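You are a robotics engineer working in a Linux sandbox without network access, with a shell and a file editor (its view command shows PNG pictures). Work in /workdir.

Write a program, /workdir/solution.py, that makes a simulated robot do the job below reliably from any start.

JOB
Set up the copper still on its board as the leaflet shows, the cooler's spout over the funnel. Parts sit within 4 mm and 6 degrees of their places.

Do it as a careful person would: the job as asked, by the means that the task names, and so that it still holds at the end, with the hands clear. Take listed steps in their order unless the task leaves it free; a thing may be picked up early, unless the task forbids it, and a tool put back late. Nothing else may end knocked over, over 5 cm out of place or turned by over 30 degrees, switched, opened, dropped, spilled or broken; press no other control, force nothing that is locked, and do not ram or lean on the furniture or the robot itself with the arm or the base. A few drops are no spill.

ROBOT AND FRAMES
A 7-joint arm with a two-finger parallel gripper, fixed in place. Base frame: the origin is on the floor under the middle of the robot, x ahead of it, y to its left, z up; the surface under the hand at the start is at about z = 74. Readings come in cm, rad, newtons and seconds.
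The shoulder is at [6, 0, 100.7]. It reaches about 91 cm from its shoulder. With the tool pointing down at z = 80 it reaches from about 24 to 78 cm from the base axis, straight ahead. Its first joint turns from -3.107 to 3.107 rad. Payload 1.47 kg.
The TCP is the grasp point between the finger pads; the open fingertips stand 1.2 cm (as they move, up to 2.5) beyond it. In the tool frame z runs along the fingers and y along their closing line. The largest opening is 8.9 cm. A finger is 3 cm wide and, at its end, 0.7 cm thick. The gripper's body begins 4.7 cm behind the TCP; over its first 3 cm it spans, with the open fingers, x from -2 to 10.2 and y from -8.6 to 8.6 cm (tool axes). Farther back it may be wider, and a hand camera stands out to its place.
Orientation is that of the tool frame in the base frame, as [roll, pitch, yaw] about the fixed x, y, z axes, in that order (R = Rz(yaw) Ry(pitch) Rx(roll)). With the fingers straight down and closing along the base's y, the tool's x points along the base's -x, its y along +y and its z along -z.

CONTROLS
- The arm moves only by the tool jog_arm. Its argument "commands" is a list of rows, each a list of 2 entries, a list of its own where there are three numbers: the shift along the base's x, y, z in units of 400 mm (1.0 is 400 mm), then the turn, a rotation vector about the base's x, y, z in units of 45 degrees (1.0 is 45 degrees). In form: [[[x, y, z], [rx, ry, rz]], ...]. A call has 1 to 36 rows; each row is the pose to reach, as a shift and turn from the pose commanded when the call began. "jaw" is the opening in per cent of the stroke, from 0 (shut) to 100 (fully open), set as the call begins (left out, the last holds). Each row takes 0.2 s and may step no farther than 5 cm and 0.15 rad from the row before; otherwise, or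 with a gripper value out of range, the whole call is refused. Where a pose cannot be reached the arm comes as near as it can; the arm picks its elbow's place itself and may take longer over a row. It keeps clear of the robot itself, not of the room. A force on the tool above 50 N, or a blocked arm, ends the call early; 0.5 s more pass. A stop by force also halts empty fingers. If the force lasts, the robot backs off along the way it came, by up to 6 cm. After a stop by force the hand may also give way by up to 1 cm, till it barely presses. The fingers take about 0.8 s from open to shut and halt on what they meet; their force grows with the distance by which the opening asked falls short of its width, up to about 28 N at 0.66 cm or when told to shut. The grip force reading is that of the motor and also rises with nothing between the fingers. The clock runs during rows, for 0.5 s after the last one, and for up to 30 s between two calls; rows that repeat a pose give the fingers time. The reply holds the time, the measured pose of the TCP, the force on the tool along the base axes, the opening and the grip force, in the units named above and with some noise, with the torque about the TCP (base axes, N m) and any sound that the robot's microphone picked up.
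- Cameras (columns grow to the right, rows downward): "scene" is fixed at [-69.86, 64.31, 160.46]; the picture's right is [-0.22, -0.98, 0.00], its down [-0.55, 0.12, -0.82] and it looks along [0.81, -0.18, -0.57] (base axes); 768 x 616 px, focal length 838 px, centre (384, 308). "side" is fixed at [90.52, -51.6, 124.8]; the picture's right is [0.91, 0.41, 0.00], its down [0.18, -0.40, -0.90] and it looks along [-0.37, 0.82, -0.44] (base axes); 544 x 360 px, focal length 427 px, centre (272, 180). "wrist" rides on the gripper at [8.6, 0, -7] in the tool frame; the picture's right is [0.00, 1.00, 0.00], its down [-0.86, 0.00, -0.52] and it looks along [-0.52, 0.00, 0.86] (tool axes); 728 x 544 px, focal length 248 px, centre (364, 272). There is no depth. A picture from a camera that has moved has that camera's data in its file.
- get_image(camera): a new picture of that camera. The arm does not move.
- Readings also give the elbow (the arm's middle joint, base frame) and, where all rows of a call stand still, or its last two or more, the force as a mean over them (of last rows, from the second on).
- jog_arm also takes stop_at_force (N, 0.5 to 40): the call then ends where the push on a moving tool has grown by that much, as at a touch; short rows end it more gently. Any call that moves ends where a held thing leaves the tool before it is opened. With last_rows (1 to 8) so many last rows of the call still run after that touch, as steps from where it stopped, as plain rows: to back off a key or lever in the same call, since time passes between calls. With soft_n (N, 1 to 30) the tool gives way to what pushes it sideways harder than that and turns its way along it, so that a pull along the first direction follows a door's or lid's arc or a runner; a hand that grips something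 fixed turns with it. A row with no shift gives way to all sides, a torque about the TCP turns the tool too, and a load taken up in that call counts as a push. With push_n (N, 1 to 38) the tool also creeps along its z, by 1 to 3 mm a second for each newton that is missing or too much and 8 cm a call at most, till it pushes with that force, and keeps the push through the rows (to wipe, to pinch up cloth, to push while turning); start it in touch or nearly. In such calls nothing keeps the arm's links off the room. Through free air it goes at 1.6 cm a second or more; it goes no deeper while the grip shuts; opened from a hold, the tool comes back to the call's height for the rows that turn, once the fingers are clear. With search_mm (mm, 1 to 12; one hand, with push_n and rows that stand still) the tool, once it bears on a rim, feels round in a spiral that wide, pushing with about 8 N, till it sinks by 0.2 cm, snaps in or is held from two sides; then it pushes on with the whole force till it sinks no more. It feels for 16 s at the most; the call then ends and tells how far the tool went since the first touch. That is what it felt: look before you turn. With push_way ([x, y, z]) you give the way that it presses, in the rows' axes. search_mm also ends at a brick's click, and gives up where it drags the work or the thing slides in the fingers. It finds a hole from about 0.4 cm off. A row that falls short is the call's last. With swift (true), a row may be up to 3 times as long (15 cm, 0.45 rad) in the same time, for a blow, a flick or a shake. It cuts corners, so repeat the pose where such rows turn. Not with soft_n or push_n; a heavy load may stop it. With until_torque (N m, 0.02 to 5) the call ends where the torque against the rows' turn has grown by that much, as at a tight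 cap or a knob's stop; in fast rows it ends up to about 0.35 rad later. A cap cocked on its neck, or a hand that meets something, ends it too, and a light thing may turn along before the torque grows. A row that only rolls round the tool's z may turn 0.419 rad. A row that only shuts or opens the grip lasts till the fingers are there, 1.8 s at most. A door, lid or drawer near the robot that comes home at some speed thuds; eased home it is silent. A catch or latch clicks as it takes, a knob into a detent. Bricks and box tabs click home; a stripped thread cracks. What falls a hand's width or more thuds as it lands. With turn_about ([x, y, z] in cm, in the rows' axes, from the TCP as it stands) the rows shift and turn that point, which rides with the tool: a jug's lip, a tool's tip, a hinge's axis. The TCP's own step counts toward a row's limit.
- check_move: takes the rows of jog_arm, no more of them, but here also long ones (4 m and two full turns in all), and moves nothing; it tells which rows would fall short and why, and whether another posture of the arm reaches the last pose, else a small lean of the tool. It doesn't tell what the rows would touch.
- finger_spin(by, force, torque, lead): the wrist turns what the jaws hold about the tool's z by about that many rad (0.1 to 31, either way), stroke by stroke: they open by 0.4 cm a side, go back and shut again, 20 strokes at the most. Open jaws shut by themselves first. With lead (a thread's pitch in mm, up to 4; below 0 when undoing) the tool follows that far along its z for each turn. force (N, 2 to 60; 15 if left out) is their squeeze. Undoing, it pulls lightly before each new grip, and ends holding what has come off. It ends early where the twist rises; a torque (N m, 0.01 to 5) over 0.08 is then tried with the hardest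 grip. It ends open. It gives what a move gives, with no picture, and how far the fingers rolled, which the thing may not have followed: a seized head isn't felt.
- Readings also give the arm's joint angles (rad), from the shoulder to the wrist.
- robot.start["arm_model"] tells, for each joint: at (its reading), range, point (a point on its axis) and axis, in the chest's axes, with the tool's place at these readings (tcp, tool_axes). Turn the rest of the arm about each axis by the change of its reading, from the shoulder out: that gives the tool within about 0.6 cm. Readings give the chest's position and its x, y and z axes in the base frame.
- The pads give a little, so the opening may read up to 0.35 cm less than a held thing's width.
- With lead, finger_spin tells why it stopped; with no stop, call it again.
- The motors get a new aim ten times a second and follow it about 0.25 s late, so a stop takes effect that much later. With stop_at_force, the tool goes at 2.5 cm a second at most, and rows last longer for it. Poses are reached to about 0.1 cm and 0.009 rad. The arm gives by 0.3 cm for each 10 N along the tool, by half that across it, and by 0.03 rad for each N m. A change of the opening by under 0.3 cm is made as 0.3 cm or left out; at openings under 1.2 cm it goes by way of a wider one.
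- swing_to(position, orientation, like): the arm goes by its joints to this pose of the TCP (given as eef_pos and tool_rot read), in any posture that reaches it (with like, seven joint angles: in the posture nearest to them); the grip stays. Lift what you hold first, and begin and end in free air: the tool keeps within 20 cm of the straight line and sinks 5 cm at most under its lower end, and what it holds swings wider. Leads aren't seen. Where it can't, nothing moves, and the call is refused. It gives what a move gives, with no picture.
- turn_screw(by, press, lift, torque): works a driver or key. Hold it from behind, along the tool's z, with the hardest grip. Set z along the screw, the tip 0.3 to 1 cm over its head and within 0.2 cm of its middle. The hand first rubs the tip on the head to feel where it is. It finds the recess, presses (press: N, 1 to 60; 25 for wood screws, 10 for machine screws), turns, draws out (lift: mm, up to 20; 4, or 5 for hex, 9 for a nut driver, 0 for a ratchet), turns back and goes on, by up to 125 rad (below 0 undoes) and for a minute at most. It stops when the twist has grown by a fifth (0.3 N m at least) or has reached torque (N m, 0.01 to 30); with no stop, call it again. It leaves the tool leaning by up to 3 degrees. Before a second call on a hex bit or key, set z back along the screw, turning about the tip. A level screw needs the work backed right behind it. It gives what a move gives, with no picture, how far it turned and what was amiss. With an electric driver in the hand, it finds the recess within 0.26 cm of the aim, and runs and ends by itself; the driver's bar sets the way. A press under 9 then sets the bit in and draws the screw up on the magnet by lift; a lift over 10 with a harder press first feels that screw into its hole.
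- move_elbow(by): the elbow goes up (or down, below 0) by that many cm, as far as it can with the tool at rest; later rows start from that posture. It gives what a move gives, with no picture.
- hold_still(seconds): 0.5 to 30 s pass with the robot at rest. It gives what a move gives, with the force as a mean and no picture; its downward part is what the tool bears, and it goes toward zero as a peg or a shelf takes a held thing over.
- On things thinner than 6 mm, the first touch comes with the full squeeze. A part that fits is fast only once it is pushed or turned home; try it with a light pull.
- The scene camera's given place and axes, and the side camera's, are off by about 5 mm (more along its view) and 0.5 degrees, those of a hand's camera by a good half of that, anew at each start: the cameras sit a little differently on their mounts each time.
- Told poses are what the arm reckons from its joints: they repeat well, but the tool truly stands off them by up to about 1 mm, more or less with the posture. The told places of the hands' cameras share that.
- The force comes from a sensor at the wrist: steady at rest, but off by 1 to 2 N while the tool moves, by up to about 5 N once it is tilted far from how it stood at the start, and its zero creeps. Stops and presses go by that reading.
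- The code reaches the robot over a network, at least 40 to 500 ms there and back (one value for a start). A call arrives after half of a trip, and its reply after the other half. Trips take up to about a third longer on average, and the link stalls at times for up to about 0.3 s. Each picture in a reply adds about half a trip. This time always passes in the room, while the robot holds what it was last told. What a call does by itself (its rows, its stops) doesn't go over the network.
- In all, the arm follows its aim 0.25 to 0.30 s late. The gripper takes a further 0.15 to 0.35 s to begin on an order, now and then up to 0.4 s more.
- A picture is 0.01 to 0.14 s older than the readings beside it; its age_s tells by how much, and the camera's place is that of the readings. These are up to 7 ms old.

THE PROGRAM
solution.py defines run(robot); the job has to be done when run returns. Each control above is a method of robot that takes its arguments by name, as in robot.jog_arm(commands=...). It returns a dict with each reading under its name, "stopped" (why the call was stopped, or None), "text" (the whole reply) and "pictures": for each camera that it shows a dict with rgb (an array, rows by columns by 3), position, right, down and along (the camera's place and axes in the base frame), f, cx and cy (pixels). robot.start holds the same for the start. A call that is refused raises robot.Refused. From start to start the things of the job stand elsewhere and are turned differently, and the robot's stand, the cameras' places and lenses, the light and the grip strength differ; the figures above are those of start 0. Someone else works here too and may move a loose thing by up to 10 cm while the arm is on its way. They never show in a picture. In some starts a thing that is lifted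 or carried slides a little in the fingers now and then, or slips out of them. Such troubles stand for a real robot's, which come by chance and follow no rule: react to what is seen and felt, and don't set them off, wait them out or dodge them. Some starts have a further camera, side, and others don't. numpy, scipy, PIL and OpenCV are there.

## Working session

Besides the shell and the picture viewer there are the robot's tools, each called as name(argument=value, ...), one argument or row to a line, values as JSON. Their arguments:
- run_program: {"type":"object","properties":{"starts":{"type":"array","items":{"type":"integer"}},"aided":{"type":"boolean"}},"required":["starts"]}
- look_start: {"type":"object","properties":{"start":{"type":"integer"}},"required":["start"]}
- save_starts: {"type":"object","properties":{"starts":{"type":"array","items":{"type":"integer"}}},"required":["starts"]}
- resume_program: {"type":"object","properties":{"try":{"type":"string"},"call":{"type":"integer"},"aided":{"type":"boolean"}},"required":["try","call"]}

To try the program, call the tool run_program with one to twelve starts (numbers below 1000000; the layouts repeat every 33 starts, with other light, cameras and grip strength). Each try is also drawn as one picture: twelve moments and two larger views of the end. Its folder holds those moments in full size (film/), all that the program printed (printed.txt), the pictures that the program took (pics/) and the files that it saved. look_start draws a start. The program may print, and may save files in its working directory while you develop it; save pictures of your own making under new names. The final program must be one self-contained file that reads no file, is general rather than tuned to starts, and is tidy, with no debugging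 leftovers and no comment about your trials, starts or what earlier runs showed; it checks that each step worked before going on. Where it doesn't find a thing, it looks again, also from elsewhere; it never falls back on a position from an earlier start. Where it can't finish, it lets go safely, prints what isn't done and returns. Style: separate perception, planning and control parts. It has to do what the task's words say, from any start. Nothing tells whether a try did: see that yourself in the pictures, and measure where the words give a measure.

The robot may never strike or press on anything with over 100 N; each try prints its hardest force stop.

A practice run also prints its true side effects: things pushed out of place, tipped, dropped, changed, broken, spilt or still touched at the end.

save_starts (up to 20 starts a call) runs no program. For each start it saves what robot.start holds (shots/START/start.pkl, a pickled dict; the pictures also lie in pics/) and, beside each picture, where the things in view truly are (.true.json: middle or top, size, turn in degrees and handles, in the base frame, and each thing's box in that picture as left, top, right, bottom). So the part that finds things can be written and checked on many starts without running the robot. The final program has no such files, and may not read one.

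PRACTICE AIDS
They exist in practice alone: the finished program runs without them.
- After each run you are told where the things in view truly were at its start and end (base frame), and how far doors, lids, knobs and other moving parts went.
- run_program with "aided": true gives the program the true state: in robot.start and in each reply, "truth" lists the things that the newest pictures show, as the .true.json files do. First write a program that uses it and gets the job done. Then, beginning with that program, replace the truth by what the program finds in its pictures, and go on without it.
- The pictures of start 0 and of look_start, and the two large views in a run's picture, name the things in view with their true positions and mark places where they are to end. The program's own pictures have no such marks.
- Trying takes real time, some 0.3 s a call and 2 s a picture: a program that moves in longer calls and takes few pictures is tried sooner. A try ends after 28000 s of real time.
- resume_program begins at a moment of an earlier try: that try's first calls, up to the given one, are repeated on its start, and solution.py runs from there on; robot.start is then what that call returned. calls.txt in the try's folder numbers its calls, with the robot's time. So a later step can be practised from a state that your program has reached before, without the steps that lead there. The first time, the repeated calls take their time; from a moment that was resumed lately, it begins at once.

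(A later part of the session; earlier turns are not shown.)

```bash
cd /workdir; cat src/a_head.py src/b_shapes.py
```

```text
"""Sets up the copper still on its board, in the order of the leaflet.

Lengths are in cm and angles in rad. A pose is a 4 x 4 matrix; a part's own frame has its
origin in the middle of its foot and z along its axis. The file has five sections: geometry,
the parts, perception, planning and control.
"""
from dataclasses import dataclass, field

import cv2
import numpy as np
from scipy.ndimage import maximum_filter
from scipy.spatial.transform import Rotation

# ======================================================================================
# Geometry
# ======================================================================================

UP = np.array([0.0, 0.0, 1.0])
BENCH = 74.0


def rot_x(a):
    c, s = np.cos(a), np.sin(a)
    return np.array([[1, 0, 0], [0, c, -s], [0, s, c]])


def rot_y(a):
    c, s = np.cos(a), np.sin(a)
    return np.array([[c, 0, s], [0, 1, 0], [-s, 0, c]])


def rot_z(a):
    c, s = np.cos(a), np.sin(a)
    return np.array([[c, -s, 0], [s, c, 0], [0, 0, 1]])


def rot_of(vector):
    return cv2.Rodrigues(np.asarray(vector, float))[0]


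def vector_of(rotation):
    return Rotation.from_matrix(rotation).as_rotvec()


def pose(place=(0, 0, 0), rotation=None):
    result = np.eye(4)
    result[:3, 3] = place
    if rotation is not None:
        result[:3, :3] = rotation
    return result


def poses(places, rotations):
    result = np.tile(np.eye(4), (len(places), 1, 1))
    result[:, :3, 3], result[:, :3, :3] = places, rotations
    return result


def inverse(frame):
    back = frame[:3, :3].T
    return pose(-back @ frame[:3, 3], back)


def apply(frame, points):
    return np.asarray(points, float) @ frame[:3, :3].T + frame[:3, 3]


def apply_each(frames, points):
    """The same points in each of many frames."""
    return points @ frames[..., :3, :3].swapaxes(-1, -2) + frames[..., None, :3, 3]


def shifted(frames, by):
    result = np.array(frames)
    result[..., :3, 3] += by
    return result


def turned(frame, rotation, pivot):
    """The frame after a turn about a point, both given in the outer frame."""
    return pose(pivot + rotation @ (frame[:3, 3] - pivot), rotation @ frame[:3, :3])


def unit(vectors):
    return vectors / np.maximum(np.linalg.norm(vectors, axis=-1, keepdims=True), 1e-9)


def wrap(angle, period=2 * np.pi):
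    return (angle + period / 2) % period - period / 2


def heading(vector):
    return float(np.arctan2(vector[1], vector[0]))


def yaw_of(frame):
    return heading(frame[:3, 0])


def lean_of(frame):
    return float(np.arccos(np.clip(frame[2, 2], -1, 1)))


def rotation_between(a, b):
    axis = np.cross(a, b)
    return rot_of(unit(axis) * np.arctan2(np.linalg.norm(axis), a @ b))


def spread(count):
    """Evenly spaced fractions strictly between 0 and 1."""
    count = max(1, int(round(count)))
    return (np.arange(count) + 0.5) / count


def grid(*axes):
    return np.stack(np.meshgrid(*axes, indexing='ij'), -1).reshape(-1, len(axes))


def steps(reach, step):
    count = int(round(reach / step))
    return np.arange(-count, count + 1) * step


def circle(radius, height, count):
    a = 2 * np.pi * spread(count)
    return np.c_[radius * np.cos(a), radius * np.sin(a), np.full(len(a), height)]


class Lathe:
    """A turned solid. Its profile runs up the outside and back down the inside.

    A profile point is (radius, height, colour of the face that follows[, 'edge']).
    """

    CELL = 0.02

    def __init__(self, profile, at=(0, 0, 0), outlined=True, opaque=True):
        self.rz = np.array([p[:2] for p in profile], float)
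        self.colours = [p[2] for p in profile]
        self.creases = [p[:2] for p in profile if len(p) > 3]
        self.at = np.array(at, float)
        self.outlined, self.opaque = outlined, opaque
        self.steps = np.roll(self.rz, -1, 0) - self.rz
        self.normals = unit(self.steps[:, ::-1] * [1, -1])
        raster = np.zeros((self.rz.max(0)[::-1] / self.CELL).astype(int) + 4, np.uint8)
        cv2.fillPoly(raster, [np.round((self.rz / self.CELL + [0, 1]) * 16).astype(np.int32)], 1, shift=4)
        outside, inside = (cv2.distanceTransform(r, cv2.DIST_L2, cv2.DIST_MASK_PRECISE) for r in (1 - raster, raster))
        self.raster = (outside - np.maximum(inside - 1, 0)) * self.CELL

    def distance(self, points):
        p = points - self.at
        col = (np.hypot(p[..., 0], p[..., 1]) / self.CELL + 0.5).astype(int)
        row = (p[..., 2] / self.CELL + 1.5).astype(int)
        rows, cols = self.raster.shape
        near_row, near_col = np.clip(row, 0, rows - 1), np.minimum(col, cols - 1)
        within = self.raster[near_row, near_col]
        return np.where(within < 0, within, np.hypot(within, self.CELL * np.hypot(row - near_row, col - near_col)))

    def edges(self, eye, spacing):
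        points, tangents = [np.zeros((0, 3))], [np.zeros((0, 3))]
        for radius, height in self.creases:
            ring = circle(radius, height, max(8, 2 * np.pi * radius / spacing))
            points.append(ring)
            tangents.append(np.c_[-ring[:, 1], ring[:, 0], 0 * ring[:, 0]] / radius)
        if self.outlined:
            p, t = self._contour(eye - self.at, spacing)
            points.append(p)
            tangents.append(t)
        return np.vstack(points) + self.at, np.vstack(tangents)

    def _contour(self, eye, spacing):
        """Where the line of sight grazes the rounded outside."""
        top = int(np.argmax(self.rz[:, 1]))
        faces = [i for i in range(top) if self.steps[i, 1] > 0.05]
        normals = self.normals[faces]
        ends = []
        for k, i in enumerate(faces):
            pair = []
            for j in (k - 1, k + 1):
                smooth = 0 <= j < len(faces) and abs(faces[j] - i) == 1 and normals[j] @ normals[k] > 0.85
                pair.append(unit(normals[j] + normals[k]) if smooth else normals[k])
            ends.append(pair)
        share = np.linspace(0, 1, 25)[None, :, None]
        ends = np.array(ends)
        normal = ends[:, :1] * (1 - share) + ends[:, 1:] * share
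        r, z = np.moveaxis(self.rz[faces][:, None] + self.steps[faces][:, None] * share, -1, 0)
        cosine = (normal[..., 0] * r - normal[..., 1] * (eye[2] - z)) / (
            normal[..., 0] * max(np.hypot(eye[0], eye[1]), 1e-3))
        grazed = np.abs(cosine) < 1
        points, tangents = [], []
        for side in (-1, 1):
            a = heading(eye) + side * np.arccos(np.clip(cosine, -1, 1))
            curve = np.stack([r * np.cos(a), r * np.sin(a), z], -1)
            length = np.linalg.norm(np.diff(curve, axis=1), axis=-1) * (grazed[:, 1:] & grazed[:, :-1])
            count = np.floor(np.cumsum(length) / spacing + 0.5)
            chosen = (np.diff(count, prepend=0) > 0).reshape(length.shape)
            outward = np.stack([normal[..., 0] * np.cos(a), normal[..., 0] * np.sin(a), normal[..., 1]], -1)
            points.append(curve[:, 1:][chosen])
            tangents.append(unit(np.cross(outward[:, 1:][chosen], points[-1] - eye)))
        return np.vstack(points), np.vstack(tangents)

    def skin(self, spacing):
        for start, step, normal, colour in zip(self.rz, self.steps, self.normals, self.colours):
            if colour:
                for share in spread(np.linalg.norm(step) / spacing):
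                    radius, height = start + share * step
                    ring = circle(radius, height, max(3, 2 * np.pi * radius / spacing))
                    yield ring + self.at, ring * [1, 1, 0] / radius * normal[0] + UP * normal[1], colour


class Tube:
    """A round tube along a line of points."""

    opaque = False

    def __init__(self, line, radius, colour):
        self.line, self.radius, self.colour = np.array(line, float), radius, colour

    def distance(self, points):
        nearest = np.full(points.shape[:-1], np.inf)
        for start, step in zip(self.line, np.diff(self.line, axis=0)):
            share = np.clip((points - start) @ step / (step @ step), 0, 1)
            nearest = np.minimum(nearest, np.linalg.norm(points - start - share[..., None] * step, axis=-1))
        return nearest - self.radius

    def _axis(self, spacing):
        steps = np.diff(self.line, axis=0)
        run = np.r_[0, np.cumsum(np.linalg.norm(steps, axis=1))]
        at = spread(run[-1] / spacing) * run[-1]
        index = np.searchsorted(run, at) - 1
        along = unit(steps)[index]
        return self.line[index] + along * (at - run[index])[:, None], along

    def edges(self, eye, spacing):
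        axis, along = self._axis(spacing)
        side = self.radius * unit(np.cross(along, axis - eye))
        return np.vstack([axis + side, axis - side]), np.vstack([along, along])

    def skin(self, spacing):
        axis, along = self._axis(spacing)
        first = unit(np.cross(along, [0.01, 1, 0.01]))
        for normal in (first, -first, np.cross(along, first), -np.cross(along, first)):
            yield axis + self.radius * normal, normal, self.colour


class Block:
    """A box, given by two opposite corners and a turn about the origin.

    `edged` names the edges that show in a picture: 'all', 'top' or 'upright'.
    """

    opaque = True

    def __init__(self, low, high, colour, edged='all', rotation=np.eye(3)):
        self.low, self.size = np.array(low, float), np.subtract(high, low)
        self.colour, self.edged, self.rotation = colour, edged, rotation

    def distance(self, points):
        beyond = np.abs(points @ self.rotation - self.low - self.size / 2) - self.size / 2
        return np.linalg.norm(np.maximum(beyond, 0), axis=-1) + np.minimum(beyond.max(-1), 0)

    def _point(self, shares):
        return (self.low + self.size * shares) @ self.rotation.T

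    def edges(self, eye, spacing):
        points, tangents = [], []
        for axis in {'all': (0, 1, 2), 'top': (0, 1), 'upright': (2,)}[self.edged]:
            share = spread(self.size[axis] / spacing)
            for corner in ((0, 1), (1, 1)) if self.edged == 'top' else ((0, 0), (0, 1), (1, 0), (1, 1)):
                points.append(self._point(np.insert(np.tile(np.array(corner, float), (len(share), 1)), axis, share, 1)))
                tangents.append(np.tile(self.rotation[:, axis], (len(share), 1)))
        return np.vstack(points), np.vstack(tangents)

    def skin(self, spacing):
        for axis in range(3):
            flat = grid(*[spread(self.size[k] / spacing) for k in range(3) if k != axis])
            for side in (0, 1):
                normal = self.rotation[:, axis] * (2 * side - 1)
                yield self._point(np.insert(flat, axis, side, 1)), np.tile(normal, (len(flat), 1)), self.colour


class Shape:
    """The solids of one thing, and what an eye sees of them."""

    def __init__(self, *solids):
        self.solids = solids
        self._skins = {}
        points = self.skin(0.5)[0]
        self.middle = (points.min(0) + points.max(0)) / 2
        self.size = float(np.linalg.norm(points - self.middle, axis=1).max()) + 0.2

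    def skin(self, spacing):
        """Points spread over the surface, with their normals and colour names."""
        if spacing not in self._skins:
            patches = [patch for solid in self.solids for patch in solid.skin(spacing)]
            self._skins[spacing] = (np.vstack([p[0] for p in patches]), np.vstack([p[1] for p in patches]),
                                    np.concatenate([[p[2]] * len(p[0]) for p in patches]))
        return self._skins[spacing]

    def distance(self, points):
        return np.min([solid.distance(points) for solid in self.solids], axis=0)

    def hides(self, points, eye, step=0.12):
        """For each point, whether the shape lies between it and the eye."""
        sight = unit(eye - points)
        closest = ((self.middle - points) * sight).sum(1)
        miss = np.linalg.norm(points + closest[:, None] * sight - self.middle, axis=1)
        near = np.flatnonzero((miss < self.size) & (closest > -self.size))
        hidden = np.zeros(len(points), bool)
        if len(near):
            first = np.maximum(closest[near] - self.size, 0.1)
            run = first[:, None] + np.arange(0, 2 * self.size, max(step, self.size / 60))
            probes = points[near, None] + run[..., None] * sight[near, None]
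            for solid in self.solids:
                if solid.opaque:
                    hidden[near] |= (solid.distance(probes) < -0.015).any(1)
        return hidden

    def outline(self, eye, spacing):
        """The visible edge points and their tangents."""
        found = [solid.edges(eye, spacing) for solid in self.solids]
        points, tangents = np.vstack([f[0] for f in found]), np.vstack([f[1] for f in found])
        seen = ~self.hides(points, eye)
        return points[seen], tangents[seen]

    def faces(self, eye, spacing):
        """The visible skin points and their colour names."""
        points, normals, colours = self.skin(spacing)
        facing = (normals * unit(eye - points)).sum(1)
        chosen = np.flatnonzero(facing > 0.1 + 0.9 * (np.arange(len(points)) * 0.618 % 1) ** 2)
        chosen = chosen[~self.hides(points[chosen], eye, 0.2)]
        return points[chosen], colours[chosen]


# ======================================================================================
# The parts
# ======================================================================================

E = 'edge'
LEGS = np.radians([45, 135, 225, 315])


def board_ring(along, inner, outer):
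    return Lathe([(inner - 0.15, 1.6, None), (outer, 1.6, None), (outer, 2.2, 'brass', E), (inner, 2.2, None, E)],
                 at=(along, 0, 0), outlined=False)


SHAPES = {
    'board': Shape(Block((-20, -7.5, 0), (20, 7.5, 1.55), 'wood', 'top'),
                   board_ring(-12.5, 5.85, 6.2), board_ring(-12.5, 2.75, 3.1),
                   board_ring(7.0, 4.2, 4.58), board_ring(15.7, 2.75, 3.1)),
    'burner': Shape(Lathe([
        (0, 0, 'brass'), (2.5, 0, 'brass', E), (2.5, 2.5, 'brass'), (2.45, 2.75, 'brass'), (2.25, 3.05, 'brass'),
        (1.7, 3.45, 'brass'), (1.2, 3.65, 'brass'), (1.2, 4.2, 'brass', E), (0.9, 4.2, None, E), (0.7, 3.8, None),
        (0.7, 2.5, None), (0, 2.5, None)])),
    'wick': Shape(Lathe([
        (0, 0, 'brass'), (0.6, 0, 'brass', E), (0.6, 1.4, 'brass'), (1.1, 1.4, 'brass', E), (1.1, 2.4, 'brass', E),
        (0.42, 2.6, 'white', E), (0.45, 3.3, 'white', E), (0.32, 3.5, 'white', E), (0, 3.5, None)])),
    'stand': Shape(
        Lathe([(4.88, 0, None, E), (5.6, 0, 'iron', E), (5.6, 0.6, 'iron', E), (4.88, 0.6, 'iron', E)], outlined=False),
        Lathe([(4.0, 7.2, None, E), (5.6, 7.2, 'iron', E), (5.6, 7.8, 'iron', E), (4.15, 7.8, 'iron', E), (4.0, 7.6, 'iron')],
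              outlined=False),
        *[Block((4.92, -0.45, 0.6), (5.5, 0.45, 7.2), 'iron', 'upright', rot_z(a)) for a in LEGS]),
    'dish': Shape(Lathe([
        (0, 0, 'clay'), (3.9, 0, 'clay'), (3.9, 0.6, 'clay'), (5.6, 0.6, 'clay'), (5.8, 0.9, 'clay'), (5.8, 2.0, 'clay', E),
        (5.37, 2.0, 'clay', E), (4.7, 1.0, 'clay', E), (0, 1.0, None)])),
    'pot': Shape(Lathe([
        (0, 0, 'copper'), (4.2, 0, 'copper'), (5.27, 1.3, 'copper'), (5.8, 2.9, 'copper'), (5.8, 3.5, 'copper'), (5.6, 4.45, 'copper'),
        (4.6, 6.0, 'copper'), (2.9, 7.1, 'copper', E), (2.9, 8.4, 'copper', E), (2.65, 8.4, 'lining', E),
        (2.55, 6.9, 'lining'), (0, 6.9, None)])),
    'column': Shape(Lathe([
        (1.97, 0, 'copper'), (2.3, 0, 'copper', E), (2.5, 0.3, 'copper'), (2.5, 1.1, 'copper'), (2.9, 1.15, 'copper', E),
        (2.9, 5.8, 'copper', E), (2.65, 5.8, 'lining', E), (2.55, 1.65, 'lining'), (1.97, 1.65, 'lining')])),
    'basket': Shape(Lathe([
        (0, 0, 'steel'), (2.45, 0, 'steel', E), (2.45, 2.65, 'lavender', E), (0.3, 2.65, 'steel'), (0.3, 4.55, 'steel'),
        (0.7, 4.6, 'steel', E), (0.7, 5.8, 'steel', E), (0.5, 6.0, 'steel', E), (0, 6.0, None)])),
    'helmet': Shape(Lathe([
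        (0, 0, 'copper'), (2.35, 0, 'copper', E), (2.5, 0.3, 'copper'), (2.5, 1.1, 'copper'), (2.88, 1.1, 'copper'),
        (2.88, 1.65, 'copper'), (3.42, 2.5, 'copper'), (3.6, 3.25, 'copper'), (3.37, 4.1, 'copper'), (2.55, 5.05, 'copper'),
        (1.15, 5.9, 'copper', E), (1.15, 7.4, 'copper', E), (0.9, 7.4, 'lining', E), (0.72, 7.0, 'lining'),
        (0.72, 5.45, 'lining'), (0, 5.45, None)])),
    'flask': Shape(Lathe([
        (0, 0, 'glass'), (2.3, 0, 'glass'), (2.5, 0.3, 'glass'), (2.52, 0.8, 'lavender', E), (2.52, 2.2, 'glass', E),
        (2.4, 2.9, 'glass'), (1.2, 4.3, 'glass'), (1.2, 5.6, 'glass', E), (0.9, 5.6, 'glass', E), (0.9, 4.3, 'glass'),
        (0, 4.3, None)])),
    'funnel': Shape(Lathe([
        (0.4, 0, 'white'), (0.82, 0, 'white', E), (0.82, 1.5, None), (1.2, 1.5, 'white'), (2.2, 3.0, 'white', E), (2.2, 3.8, 'white', E),
        (1.88, 3.8, 'white', E), (1.88, 3.2, 'white'), (0.45, 1.55, None)])),
    'pedestal': Shape(Lathe([
        (0, 0, 'beech'), (4.0, 0, 'beech', E), (4.0, 1.0, 'beech', E), (2.4, 1.8, 'beech'), (2.1, 2.2, 'beech'),
        (2.1, 7.0, 'beech'), (2.5, 7.4, 'beech'), (4.0, 8.1, 'beech', E), (4.0, 9.2, 'beech', E), (3.22, 9.2, 'beech', E),
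        (2.92, 8.5, 'beech'), (0, 8.5, None)])),
    'bucket': Shape(
        Lathe([(0, 0, 'copper'), (2.8, 0, 'copper'), (2.8, 0.6, 'copper'), (3.96, 0.68, 'copper', E),
               (4.6, 8.6, 'copper', E), (4.28, 8.6, 'lining', E), (3.65, 1.0, 'lining'), (0, 1.0, None)]),
        Tube([(4.1, 0, 2.2), (8.2, 0, 2.15), (8.8, 0, 1.5), (8.75, 0, 0.5)], 0.35, 'brass')),
    'coil': Shape(
        Lathe([(0, 0, 'copper'), (3.55, 0, 'copper', E), (3.55, 0.4, 'copper', E), (0, 0.4, None)], outlined=False),
        Lathe([(2.25, 0.5, None), (3.0, 0.5, 'copper'), (3.0, 6.3, 'copper'), (2.25, 6.3, 'copper')], outlined=False),
        Lathe([(0, 0.4, None), (0.5, 0.4, 'copper'), (0.5, 9.2, None), (1.15, 9.7, 'brass', E), (1.15, 11.6, 'brass', E),
               (0.9, 11.6, 'brass', E), (0.72, 11.2, None), (0.72, 9.8, None), (0, 9.8, None)])),
    'pipe': Shape(
        Tube([(-8.7, 0, 8.87), (-3.5, 0, 10.6), (4.2, 0, 8.92), (8.7, 0, 6.45), (9.73, 0, 4.5), (9.75, 0, 1.7)], 0.6, 'copper'),
        Lathe([(0, 5.8, None), (0.6, 5.8, None), (0.6, 7.0, None), (1.15, 7.0, 'brass'), (1.15, 7.3, 'brass', E), (1.0, 7.3, 'brass'), (1.0, 10.6, 'brass', E),
               (0.55, 10.6, None, E), (0.5, 9.0, None), (0, 9.0, None)], at=(-9.75, 0, 0)),
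        Lathe([(0, 0, None), (0.6, 0, None), (0.6, 1.2, None), (1.15, 1.2, 'brass', E), (1.15, 1.65, 'brass', E), (0, 1.65, None)], at=(9.75, 0, 0), outlined=False)),
    'thermometer': Shape(Lathe([
        (0, 0, 'steel'), (0.38, 0, 'steel'), (0.38, 1.6, 'steel'), (0.75, 1.6, 'steel'), (0.75, 2.4, 'steel'),
        (1.6, 2.4, 'steel', E), (1.6, 3.5, 'steel', E), (1.42, 3.53, 'white', E), (0, 3.53, None)])),
    'cradle': Shape(Block((-8.1, -1.6, -0.4), (8.3, 1.6, 0.4), 'wood', 'top'),
                    Block((-11.4, -1.6, -0.4), (-8.1, 1.6, 7.0), 'wood'),
                    Block((8.3, -1.6, -0.4), (11.5, 1.6, 1.2), 'wood', 'top')),
    'rack': Shape(Block((-7.2, -1.9, 0), (7.2, 1.9, 2.0), 'wood', 'top')),
    'leaflet': Shape(Block((-21.1, 0, -0.2), (21.1, 30.0, 0.1), 'paper', 'top', rot_x(np.radians(60.5)))),
}

SPINS = 24


@dataclass
class Grip:
    """Where a part is held: the pads, `width` apart, bear along the line `band` between them.

    `fold` tells how many turns about its axis leave the part the same, `spins` at how many it can be
    taken, `rolls` how the hand may lean sideways. A band off the axis means that the fingers pinch a
    wall. With `deeper`, they go on by up to that much, until they touch.
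    """
    width: float
    band: tuple
    fold: int = SPINS
    spins: int = SPINS
    rolls: tuple = (0,)
    roll_axis: tuple = (1, 0, 0)
    deeper: float = 0.0

    @property
    def pinch(self):
        return self.band[0][1] != 0


def across(radius, low, high):
    return Grip(2 * radius, ((0, 0, low), (0, 0, high)))


@dataclass
class Step:
    """One step of the leaflet: `part` is lowered by `entry` into its place on `base`.

    `place` is given in the board's frame. `play` is how far the part can be off its base's axis.
    """
    part: str
    base: str
    place: tuple
    entry: float
    grip: Grip
    play: float = 0.0


STILL, COOLER, RECEIVER = -12.5, 7.0, 15.7
STEPS = [
    Step('burner', 'board', (STILL, 0, 1.6), 0.6, across(2.5, 0.3, 2.5)),
    Step('wick', 'burner', (STILL, 0, 4.4), 1.4, across(1.1, 1.4, 2.4)),
    Step('stand', 'board', (STILL, 0, 1.6), 6.3, Grip(1.9, ((0, 4.65, 7.2), (0, 4.65, 7.8)), fold=4)),
    Step('dish', 'stand', (STILL, 0, 8.8), 0.6, Grip(1.15, ((0, 5.1, 0.88), (0, 5.62, 1.9)), rolls=(-0.47,), deeper=0.5)),
    Step('pot', 'dish', (STILL, 0, 9.8), 1.0, across(2.95, 7.1, 8.4), play=0.2),
    Step('column', 'pot', (STILL, 0, 17.1), 1.1, across(2.9, 1.2, 5.8)),
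    Step('basket', 'column', (STILL, 0, 18.75), 4.2, across(0.7, 4.6, 5.8)),
    Step('helmet', 'column', (STILL, 0, 21.8), 3.0, across(1.15, 5.9, 7.4)),
    Step('flask', 'board', (RECEIVER, 0, 1.6), 0.6, across(1.2, 4.3, 5.6)),
    Step('funnel', 'flask', (RECEIVER, 0, 5.7), 1.5, across(2.2, 3.0, 3.8)),
    Step('pedestal', 'board', (COOLER, 0, 1.6), 0.6, across(4.0, 8.1, 9.2)),
    Step('bucket', 'pedestal', (COOLER, 0, 10.2), 0.6, Grip(0.8, ((0, 4.2, 6.0), (0, 4.2, 8.6)), fold=1)),
    Step('coil', 'bucket', (COOLER, 0, 11.3), 7.6, across(1.15, 9.7, 11.6)),
    Step('pipe', 'helmet', ((STILL + COOLER) / 2, 0, 21.9), 1.2,
         Grip(1.2, ((-2.6, 0, 10.4), (1.4, 0, 9.53)), fold=1, spins=1,
              rolls=tuple(np.radians([0, 15, -15, 30, -30, 45, -45])), roll_axis=(0.977, 0, -0.213))),
    Step('thermometer', 'pipe', (STILL, 0, 30.9), 1.6, across(1.6, 2.4, 3.5)),
]
STEP_OF = {step.part: step for step in STEPS}


def has_yaw(name):
    return name not in STEP_OF or STEP_OF[name].grip.fold < SPINS
```

```bash
cd /workdir; cat src/c_hand.py src/d_see.py src/e_find.py
```

```text
# ======================================================================================
# The robot
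# ======================================================================================

FULL_OPENING = 8.88
PAD_HALF_WIDTH = 1.5
PAD_LENGTH = 3.6
CAMERA_PLACE = np.array([8.6, 0.0, -7.0])
CAMERA_SIGHT = np.array([-0.516, 0.0, 0.857])
DOWN = np.diag([1.0, -1.0, -1.0])

SHOULDER = np.array([6.0, 0.0, 100.7])
LINKS = np.array([[0, 0, 0], [0, 0, 0], [0, 0, 29.3], [5.25, 0, 0], [-7.75, 0, 34.25], [0, 0, 0], [-7.6, 0, 9.7]])
FLANGE_TO_TCP = 15.0
JOINT_LOW = np.array([-2.95, -1.9, -2.9, 0.52, -2.9, -1.55, -2.95])
JOINT_HIGH = np.array([2.95, 1.95, 2.9, 3.1, 2.9, 3.0, 2.95])


def fingertip(opening):
    """How far beyond the TCP the fingers end; they swing on links as they close."""
    return float(np.sqrt(5.5 ** 2 - (opening / 2 - 0.9) ** 2) - 3.0)


def prism(half_width, outline):
    """The corners of a plate whose outline is given in the tool's y and z."""
    return np.array([(x, y, z) for x in (-half_width, half_width) for y, z in outline])


def finger_outlines(opening):
    """One finger and its links, as seen along the tool's x."""
    y, z = opening / 2, fingertip(opening)
    return ([(y, z), (y + 0.7, z), (y + 1.25, z - PAD_LENGTH), (y, z - PAD_LENGTH)],
            [(y - 0.1, z - PAD_LENGTH), (y + 1.7, z - 3.7), (y + 4.2, z - 6.6), (y + 4.2, z - 8.0),
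             (4.0, -9.5), (1.0, -7.0), (max(y - 1.2, 0), z - 4.8)])


def finger_solids(opening):
    """Both fingers and their links, each solid as a set of corners."""
    return [prism(PAD_HALF_WIDTH, outline) * [1, side, 1] for side in (-1, 1) for outline in finger_outlines(opening)]


def along_outline(outline, spacing):
    corners = np.array(outline, float)
    return np.vstack([np.linspace(a, b, int(np.ceil(np.linalg.norm(b - a) / spacing)), endpoint=False)
                      for a, b in zip(corners, np.roll(corners, -1, 0))])


def finger_points(opening, links=True):
    """Points on the fingers' surface, in the tool frame."""
    finger, link = finger_outlines(opening)
    points = [(x, y, z) for x in (-1.5, -0.5, 0.5, 1.5) for y, z in along_outline(finger, 0.95)]
    if links:
        points += [(x, y, z) for x in (-1.5, 0, 1.5) for y, z in along_outline(link, 1.6)]
    return np.vstack([points, np.multiply(points, [1, -1, 1])])


def box_points(low, high, spacing=1.6):
    points = grid(*[np.linspace(a, b, int(np.ceil((b - a) / spacing)) + 1) for a, b in zip(low, high)])
    return points[(np.isclose(points, low) | np.isclose(points, high)).any(1)]


BODY_POINTS = np.vstack([box_points((-2.6, -5.1, -10), (2.6, 5.1, -4.7), 1.8), box_points((-5.7, -2, -12), (-3, 2, -8), 2.0),
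                         box_points((7.5, -1.5, -10), (10.9, 1.5, -5.8), 1.7), box_points((4, -1.5, -13), (8, 1.5, -10), 3.0)])


def forward(joints):
    """For rows of joint angles: the tool's pose, and a point on and the axis of each joint."""
    rotation = np.tile(np.eye(3), (len(joints), 1, 1))
    place = np.tile(SHOULDER, (len(joints), 1))
    points, axes = [], []
    for index, link in enumerate(LINKS):
        place = place + rotation @ link
        a, b, about = (2, 0, 1) if index % 2 else (0, 1, 2)
        cos, sin = np.cos(joints[:, index, None]), np.sin(joints[:, index, None])
        first, second = rotation[:, :, a].copy(), rotation[:, :, b].copy()
        rotation[:, :, a], rotation[:, :, b] = cos * first + sin * second, cos * second - sin * first
        points.append(place)
        axes.append(rotation[:, :, about].copy())
    tools = poses(place + FLANGE_TO_TCP * rotation[:, :, 2], rotation * [-1, -1, 1])
    return tools, np.stack(points, 1), np.stack(axes, 1)


def arm_spheres(joints):
    """Spheres that enclose the arm behind the gripper: their middles for each row, and their radii."""
    _, points, axes = forward(joints)
    elbow, wrist, flange = points[:, 3], points[:, 5], points[:, 6]
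    spheres = [(flange + along * axes[:, 6], 4.6) for along in (3, -1, -5, -9)]
    spheres += [(wrist + aside * axes[:, 5], 5.2) for aside in (-4.5, 0, 4.5)]
    spheres += [(wrist - back * axes[:, 4] + aside * axes[:, 5], 5.0) for back in (6, 12) for aside in (-3, 3)]
    spheres += [(wrist - back * axes[:, 4], 5.2) for back in (17, 22, 27)]
    spheres += [(elbow + aside * axes[:, 3], 7.5) for aside in (-4, 4)]
    spheres += [((elbow + wrist - 27 * axes[:, 4]) / 2, 7.0), ((elbow + 2 * points[:, 2] + SHOULDER) / 4, 7.5)]
    return np.stack([s[0] for s in spheres], 1), np.array([s[1] for s in spheres])


def solve_joints(tools, joints, rounds, ease=np.ones(7)):
    """Moves rows of joint angles toward the tool poses by least squares; also tells which got there."""
    for remaining in range(rounds, -1, -1):
        now, points, axes = forward(joints)
        turn = vector_of(tools[:, :3, :3] @ now[:, :3, :3].swapaxes(1, 2))
        error = np.c_[(tools[:, :3, 3] - now[:, :3, 3]) / 30, turn]
        reached = np.linalg.norm(error, axis=1) < 0.003
        if reached.all() or not remaining:
            return joints, reached
        motion = np.concatenate([np.cross(axes, now[:, None, :3, 3] - points) / 30, axes], 2) * ease[:, None]
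        step = (motion @ np.linalg.solve(motion.swapaxes(1, 2) @ motion + 0.002 * np.eye(6), error[..., None]))[..., 0] * ease
        joints = np.clip(joints + step / np.maximum(1, np.abs(step).max(1, keepdims=True) / 0.4), JOINT_LOW, JOINT_HIGH)


def usual_joints(tools):
    """Joint angles for the tool poses with the elbow up; also tells which poses are in reach."""
    offset = tools[:, :3, 3] - 12 * tools[:, :3, 2] - SHOULDER
    joints = np.tile([0, 0.3, 0, 1.6, 0, 1.1, 0], (len(tools), 1))
    joints[:, 0] = np.arctan2(offset[:, 1], offset[:, 0])
    rest = forward(joints)[0][:, :3, :3].swapaxes(1, 2) @ tools[:, :3, :3]
    joints[:, 6] = np.arctan2(rest[:, 1, 0] - rest[:, 0, 1], rest[:, 0, 0] + rest[:, 1, 1])
    return solve_joints(tools, joints, 24, np.array([1, 1, 0.25, 1, 1, 1, 1]))


def joints_along(tools, start):
    """The joint angles with which the arm follows a path, or None where it cannot."""
    track = [np.asarray(start, float)[None]]
    for tool in tools:
        joints, reached = solve_joints(tool[None], track[-1], 12)
        if not reached[0] or np.abs(joints - track[-1]).max() > 0.5:
            return None
        track.append(joints)
    return np.vstack(track[1:])


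def to_polar(tool):
    """A tool pose as seen from the shoulder: bearing, distance, height, twist and two angles of lean."""
    offset = tool[:3, 3] - SHOULDER
    attitude = rot_z(-heading(offset)) @ tool[:3, :3] @ DOWN
    lean = rotation_between(UP, attitude[:, 2])
    twist = yaw_of(lean.T @ attitude)
    return np.r_[heading(offset), np.hypot(*offset[:2]), tool[2, 3], twist, (rot_z(-twist) @ vector_of(lean))[:2]]


def from_polar(polar):
    bearing, distance, height, twist, *lean = polar
    place = np.r_[SHOULDER[:2] + distance * np.array([np.cos(bearing), np.sin(bearing)]), height]
    return pose(place, rot_z(bearing + twist) @ rot_of([*lean, 0]) @ DOWN)


# ======================================================================================
# Perception
# ======================================================================================

ORIENTATIONS = 8


class Mount:
    """How a camera truly sits, as a correction in its own axes to where it is said to be."""

    def __init__(self, nominal=None):
        self.nominal = nominal
        self.error = np.zeros(6)

    def matrix(self):
        return pose(self.error[:3], rot_of(self.error[3:]))


def camera_pose(raw):
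    return pose(raw['position'], Rotation.from_matrix(np.c_[raw['right'], raw['down'], raw['along']]).as_matrix())


class Picture:
    """One camera picture. `tool` and `opening` are given for the camera on the hand."""

    def __init__(self, raw, mount, tool=None, opening=None):
        self.rgb = np.asarray(raw['rgb'], np.uint8)
        self.told = camera_pose(raw) if tool is None else tool @ mount.nominal
        self.focal = float(raw['f'])
        self.centre = np.array([raw['cx'], raw['cy']]) - 0.5
        self.mount, self.tool = mount, tool
        self.usable = np.zeros(self.rgb.shape[:2], np.uint8)
        self.usable[3:-3, 3:-3] = 1
        if tool is not None:
            self._mask_hand(opening)
        self.smooth = cv2.GaussianBlur(self.rgb.astype(np.float32), (0, 0), 0.7)
        self._gradients()
        self._cache = {}

    @property
    def frame(self):
        return self.told @ self.mount.matrix()

    @property
    def eye(self):
        return self.frame[:3, 3]

    def project(self, points):
        local = apply(inverse(self.frame), points)
        return self.centre + self.focal * local[..., :2] / np.maximum(local[..., 2:], 0.5)

    def flow(self, points):
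        """Pixels moved per cm that each point moves, as (point, picture axis, room axis)."""
        frame = self.frame
        local = apply(inverse(frame), points)
        depth = np.maximum(local[:, 2], 0.5)[:, None, None]
        return self.focal / depth * (frame[:3, :2].T - local[:, :2, None] / depth * frame[:3, 2])

    def pixels(self, uv):
        """Flat indices of the pixels at uv; what lies outside gets a pixel of the unusable border."""
        rows, cols = self.usable.shape
        return (np.clip(uv[..., 1] + 0.5, 0, rows - 1).astype(np.int32) * cols
                + np.clip(uv[..., 0] + 0.5, 0, cols - 1).astype(np.int32))

    def shows(self, points):
        return self.usable.ravel()[self.pixels(self.project(points))] > 0

    def _mask_hand(self, opening):
        hand = np.zeros_like(self.usable)
        body = prism(2.4, [(-5.1, -4.7), (5.1, -4.7), (5.1, -7.5), (-5.1, -7.5)])
        for corners in finger_solids(opening) + [body]:
            uv = np.round(self.project(apply(self.tool, corners))).astype(np.int32)
            cv2.fillConvexPoly(hand, cv2.convexHull(uv), 1)
        self.usable[cv2.dilate(hand, np.ones((9, 9), np.uint8)) > 0] = 0

    def _gradients(self):
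        gx, gy = (cv2.Sobel(self.smooth, -1, *d, ksize=3) / 8 for d in ((1, 0), (0, 1)))
        self.tensor = np.dstack([(gx * gx).sum(2), (gx * gy).sum(2), (gy * gy).sum(2)])
        energy = np.sqrt(self.tensor[::3, ::3, 0] + self.tensor[::3, ::3, 2])
        self.grain = max(float(np.percentile(energy[self.usable[::3, ::3] > 0], 30)), 0.7)

    def edge_strength(self, tensor, normal):
        """From 0 to 1: how clearly the gradients show an edge with this normal."""
        nx, ny = normal[..., 0], normal[..., 1]
        across = tensor[..., 0] * nx * nx + 2 * tensor[..., 1] * nx * ny + tensor[..., 2] * ny * ny
        along = tensor[..., 0] + tensor[..., 2] - across
        clear = np.sqrt(np.maximum(across, 0)) - 1.5 * np.sqrt(np.maximum(along, 0)) - 0.3 * self.grain
        clear = np.maximum(clear, 0)
        return clear / (clear + 2.5 * self.grain)

    def edge_maps(self, slack):
        """Edge strength for each orientation, widened by `slack` pixels."""
        if ('edges', slack) not in self._cache:
            maps = []
            for a in np.arange(ORIENTATIONS) * np.pi / ORIENTATIONS:
                strength = self.edge_strength(self.tensor, np.array([np.cos(a), np.sin(a)], np.float32))
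                strength = (255 * strength * self.usable).astype(np.uint8)
                if slack:
                    disc = cv2.getStructuringElement(cv2.MORPH_ELLIPSE, (2 * slack + 1,) * 2)
                    strength = cv2.blur(cv2.dilate(strength, disc), (3, 3))
                maps.append(strength.ravel())
            self._cache['edges', slack] = np.array(maps)
        return self._cache['edges', slack]


def visible_edges(picture, shape, frame, blockers=(), pixels_apart=3.0):
    """A thing's edge points that the picture shows, with their normals in the picture."""
    eye = picture.eye
    distance = np.linalg.norm(apply(frame, shape.middle) - eye)
    spacing = max(pixels_apart * distance / picture.focal, shape.size / 40)
    points, tangents = shape.outline(apply(inverse(frame), eye), spacing)
    points, tangents = apply(frame, points), tangents @ frame[:3, :3].T
    keep = picture.shows(points)
    for other, other_frame in blockers:
        back = inverse(other_frame)
        keep[keep] = ~other.hides(apply(back, points[keep]), apply(back, eye))
    points, tangents = points[keep], tangents[keep]
    along = unit(np.einsum('nij,nj->ni', picture.flow(points), tangents))
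    return points, along[:, ::-1] * [1, -1]


def match_edges(picture, points, normals, reach):
    """For each point, the offset in pixels to the likeliest edge along its normal, and its strength."""
    if not len(points):
        return np.zeros(0), np.zeros(0)
    run = np.arange(-reach - 0.5, reach + 0.6, 0.5)
    uv = (picture.project(points)[:, None] + run[None, :, None] * normals[:, None]).astype(np.float32)
    tensor = cv2.remap(picture.tensor, uv[..., 0], uv[..., 1], cv2.INTER_CUBIC)
    nx, ny = normals[:, :1], normals[:, 1:]
    slope = np.sqrt(np.maximum(tensor[..., 0] * nx * nx + 2 * tensor[..., 1] * nx * ny + tensor[..., 2] * ny * ny, 0))
    strength = picture.edge_strength(tensor, normals[:, None])[:, 1:-1]
    peak = (slope[:, 1:-1] >= slope[:, 2:]) & (slope[:, 1:-1] > slope[:, :-2])
    best = np.argmax(strength * peak * np.exp(-(run[1:-1] / reach) ** 2), axis=1)
    rows = np.arange(len(points))
    before, at, after = (slope[rows, best + k] for k in range(3))
    fraction = np.clip((after - before) / np.maximum(2 * (2 * at - before - after), 1e-6), -0.5, 0.5)
    return run[best + 1] + 0.5 * fraction, (strength * peak)[rows, best]


@dataclass
class Sighting:
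    """A fitted pose. `support` is the share of the visible edges that were found where they belong."""
    frame: np.ndarray
    support: float
    count: int
    doubt: np.ndarray = None


def edge_terms(picture, shape, frame, blockers, reach, pixels_apart=3.0):
    """Matched edge points, their pull (pixels per cm), their offsets and their weights."""
    points, normals = visible_edges(picture, shape, frame, blockers, pixels_apart)
    offsets, strength = match_edges(picture, points, normals, reach)
    pull = np.einsum('ni,nij->nj', normals, picture.flow(points))
    return points, pull, offsets, strength


def robust_step(jacobian, offsets, strength, reach, stiffness, moved, rounds):
    """The change that best explains the offsets, with little heed to stray ones; and its normal matrix."""
    step = np.zeros(len(stiffness))
    for _ in range(rounds):
        weighted = jacobian.T * (strength ** 2 / (1 + ((offsets - jacobian @ step) / (0.3 * reach)) ** 2))
        normal = weighted @ jacobian + np.diag(stiffness)
        step = np.linalg.solve(normal, weighted @ offsets - stiffness * moved)
    return step, normal


def refine(shape, frame, pictures, freedom, blockers=(), axes=np.eye(3), pivot=None, reaches=(4, 3, 2, 1.5)):
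    """Fits a pose to the edges in the pictures.

    `freedom` tells how far it may shift along the axes and turn about them; `pivot` is a point of the shape.
    """
    freedom = np.maximum(np.asarray(freedom, float), 1e-5)
    pivot = apply(frame, shape.middle if pivot is None else pivot)
    moved = np.zeros(6)
    for reach in reaches:
        terms = [edge_terms(picture, shape, frame, blockers, reach) for picture in pictures]
        points, pull, offsets, strength = (np.concatenate(t) for t in zip(*terms))
        jacobian = np.c_[pull @ axes, np.cross(points - pivot, pull) @ axes]
        step, normal = robust_step(jacobian, offsets, strength, reach, freedom ** -2.0, moved, 6)
        moved += step
        frame = shifted(turned(frame, rot_of(axes @ step[3:]), pivot), axes @ step[:3])
        pivot = pivot + axes @ step[:3]
    found = (strength > 0.3) & (np.abs(offsets - jacobian @ step) < 1.0)
    return Sighting(frame, float(found.sum() / max(len(found), 20)), len(found), np.sqrt(np.diag(np.linalg.inv(normal))))


def edge_scores(shape, frame, pictures, shifts, blockers=(), slack=0):
    """For each shift of the pose, the summed edge strength under its outline; and the number of points."""
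    total, count = np.zeros(len(shifts)), 0
    for picture in pictures:
        points, normals = visible_edges(picture, shape, frame, blockers, 3.0 + slack)
        bins = np.round(np.arctan2(normals[:, 1], normals[:, 0]) * ORIENTATIONS / np.pi).astype(int) % ORIENTATIONS
        uv = picture.project(points[None] + shifts[:, None])
        total += picture.edge_maps(slack)[bins, picture.pixels(uv)].sum(1) / 255
        count += len(points)
    return total, count


def best_apart(places, scores, count, apart):
    """The indices of the best scores whose places lie apart from each other."""
    scores, chosen = np.array(scores, float), []
    while len(chosen) < count and np.isfinite(scores).any():
        chosen.append(int(np.argmax(scores)))
        scores[np.linalg.norm(places - places[chosen[-1]], axis=1) < apart] = -np.inf
    return chosen


def track(shape, frame, pictures, shifts, freedom, blockers=(), **options):
    """The best fit of a thing that may have been shifted by any of `shifts`."""
    scores = edge_scores(shape, frame, pictures, shifts, blockers, slack=2)[0]
    fits = [refine(shape, frame, pictures, freedom, blockers, **options)]
    for index in best_apart(shifts, scores, 2, 0.4):
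        if np.linalg.norm(frame[:3, 3] + shifts[index] - fits[0].frame[:3, 3]) > 0.15:
            fits.append(refine(shape, shifted(frame, shifts[index]), pictures, freedom, blockers, **options))
    return max(fits, key=lambda fit: fit.support + 0.03 * (fit is fits[0]))


def calibrate(things, pictures, mount, reaches=(6, 5, 4, 3, 2, 1.5)):
    """Fits the camera's mount and the places of the standing things together; returns the places."""
    names = [name for name in things if name not in ('leaflet', 'cradle') and lean_of(things[name]) < 0.05]
    things = dict(things)
    stiffness = np.r_[[0.4 ** -2] * 3, [0.008 ** -2] * 3, np.ones(3 * len(names))]
    for reach in reaches:
        rows, offsets, strength = [], [], []
        for index, name in enumerate(names):
            frame = things[name]
            for picture in pictures:
                if np.linalg.norm(picture.eye - frame[:3, 3]) < 45:
                    points, pull, offset, clear = edge_terms(picture, SHAPES[name], frame, blockers_of(things, name), reach, 4.0)
                    axes, row = picture.frame[:3, :3], np.zeros((len(points), len(stiffness)))
                    row[:, :6] = np.c_[-pull @ axes, -np.cross(points - picture.eye, pull) @ axes]
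                    row[:, 6 + 3 * index:9 + 3 * index] = np.c_[pull[:, :2], np.cross(points - frame[:3, 3], pull)[:, 2] * has_yaw(name)]
                    rows.append(row)
                    offsets.append(offset)
                    strength.append(clear)
        moved = np.r_[mount.error, np.zeros(3 * len(names))]
        step = robust_step(np.vstack(rows), np.concatenate(offsets), np.concatenate(strength), reach, stiffness, moved, 8)[0]
        mount.error = mount.error + step[:6]
        for name, (x, y, yaw) in zip(names, step[6:].reshape(-1, 3)):
            things[name] = shifted(turned(things[name], rot_z(yaw), things[name][:3, 3]), [x, y, 0])
    return things


def blockers_of(things, name):
    """The things that may hide a part of this one."""
    place = things[name][:3, 3]
    return [(SHAPES[other], frame) for other, frame in things.items()
            if other not in (name, 'leaflet') and np.linalg.norm(frame[:2, 3] - place[:2]) < SHAPES[name].size + SHAPES[other].size + 12]


class Watch:
    """Keeps track of where the things are."""

    def __init__(self, tool, raw):
        self.mount = Mount(inverse(tool) @ camera_pose(raw))
        self.things = {}

    def follow(self, name, pictures, reach=1.2):
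        """Fits a thing near where it was last seen, resting as it was."""
        frame = self.things[name]
        tipped = 0.08 * (lean_of(frame) > 0.05)
        freedom = [0.3, 0.3, 0.02 + tipped, tipped, tipped, 0.1 * (has_yaw(name) or tipped > 0)]
        shifts = grid(steps(reach, 0.2), steps(reach, 0.2), [0])
        return track(SHAPES[name], frame, pictures, shifts, freedom, blockers_of(self.things, name))

    def in_hand(self, step, picture, grasp):
        """Fits the held part, which the pads hold to their plane."""
        self.things[step.part] = frame = picture.tool @ inverse(grasp)
        axes, loose = picture.tool[:3, :3], step.grip.pinch or step.grip.spins == 1
        shifts = grid(steps(0.6, 0.2), [0], np.arange(-0.4, 1.7, 0.2)) @ axes.T
        freedom = [0.3, 0.08 if step.grip.pinch else 0.03, 0.3, 0.08 if loose else 0.008, 0.06, 0.05 if loose else 0.008]
        return track(SHAPES[step.part], frame, [picture], shifts, freedom, axes=axes, pivot=np.mean(step.grip.band, axis=0))

    def settle(self, name, picture):
        """Corrects a thing's place by a little, if the picture shows enough of it."""
        freedom = [0.04, 0.04, 0.01, 0, 0, 0.003 * has_yaw(name)]
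        fit = refine(SHAPES[name], self.things[name], [picture], freedom, blockers_of(self.things, name))
        if fit.count > 25 and fit.support > 0.45:
            self.things[name] = fit.frame
        return fit
```

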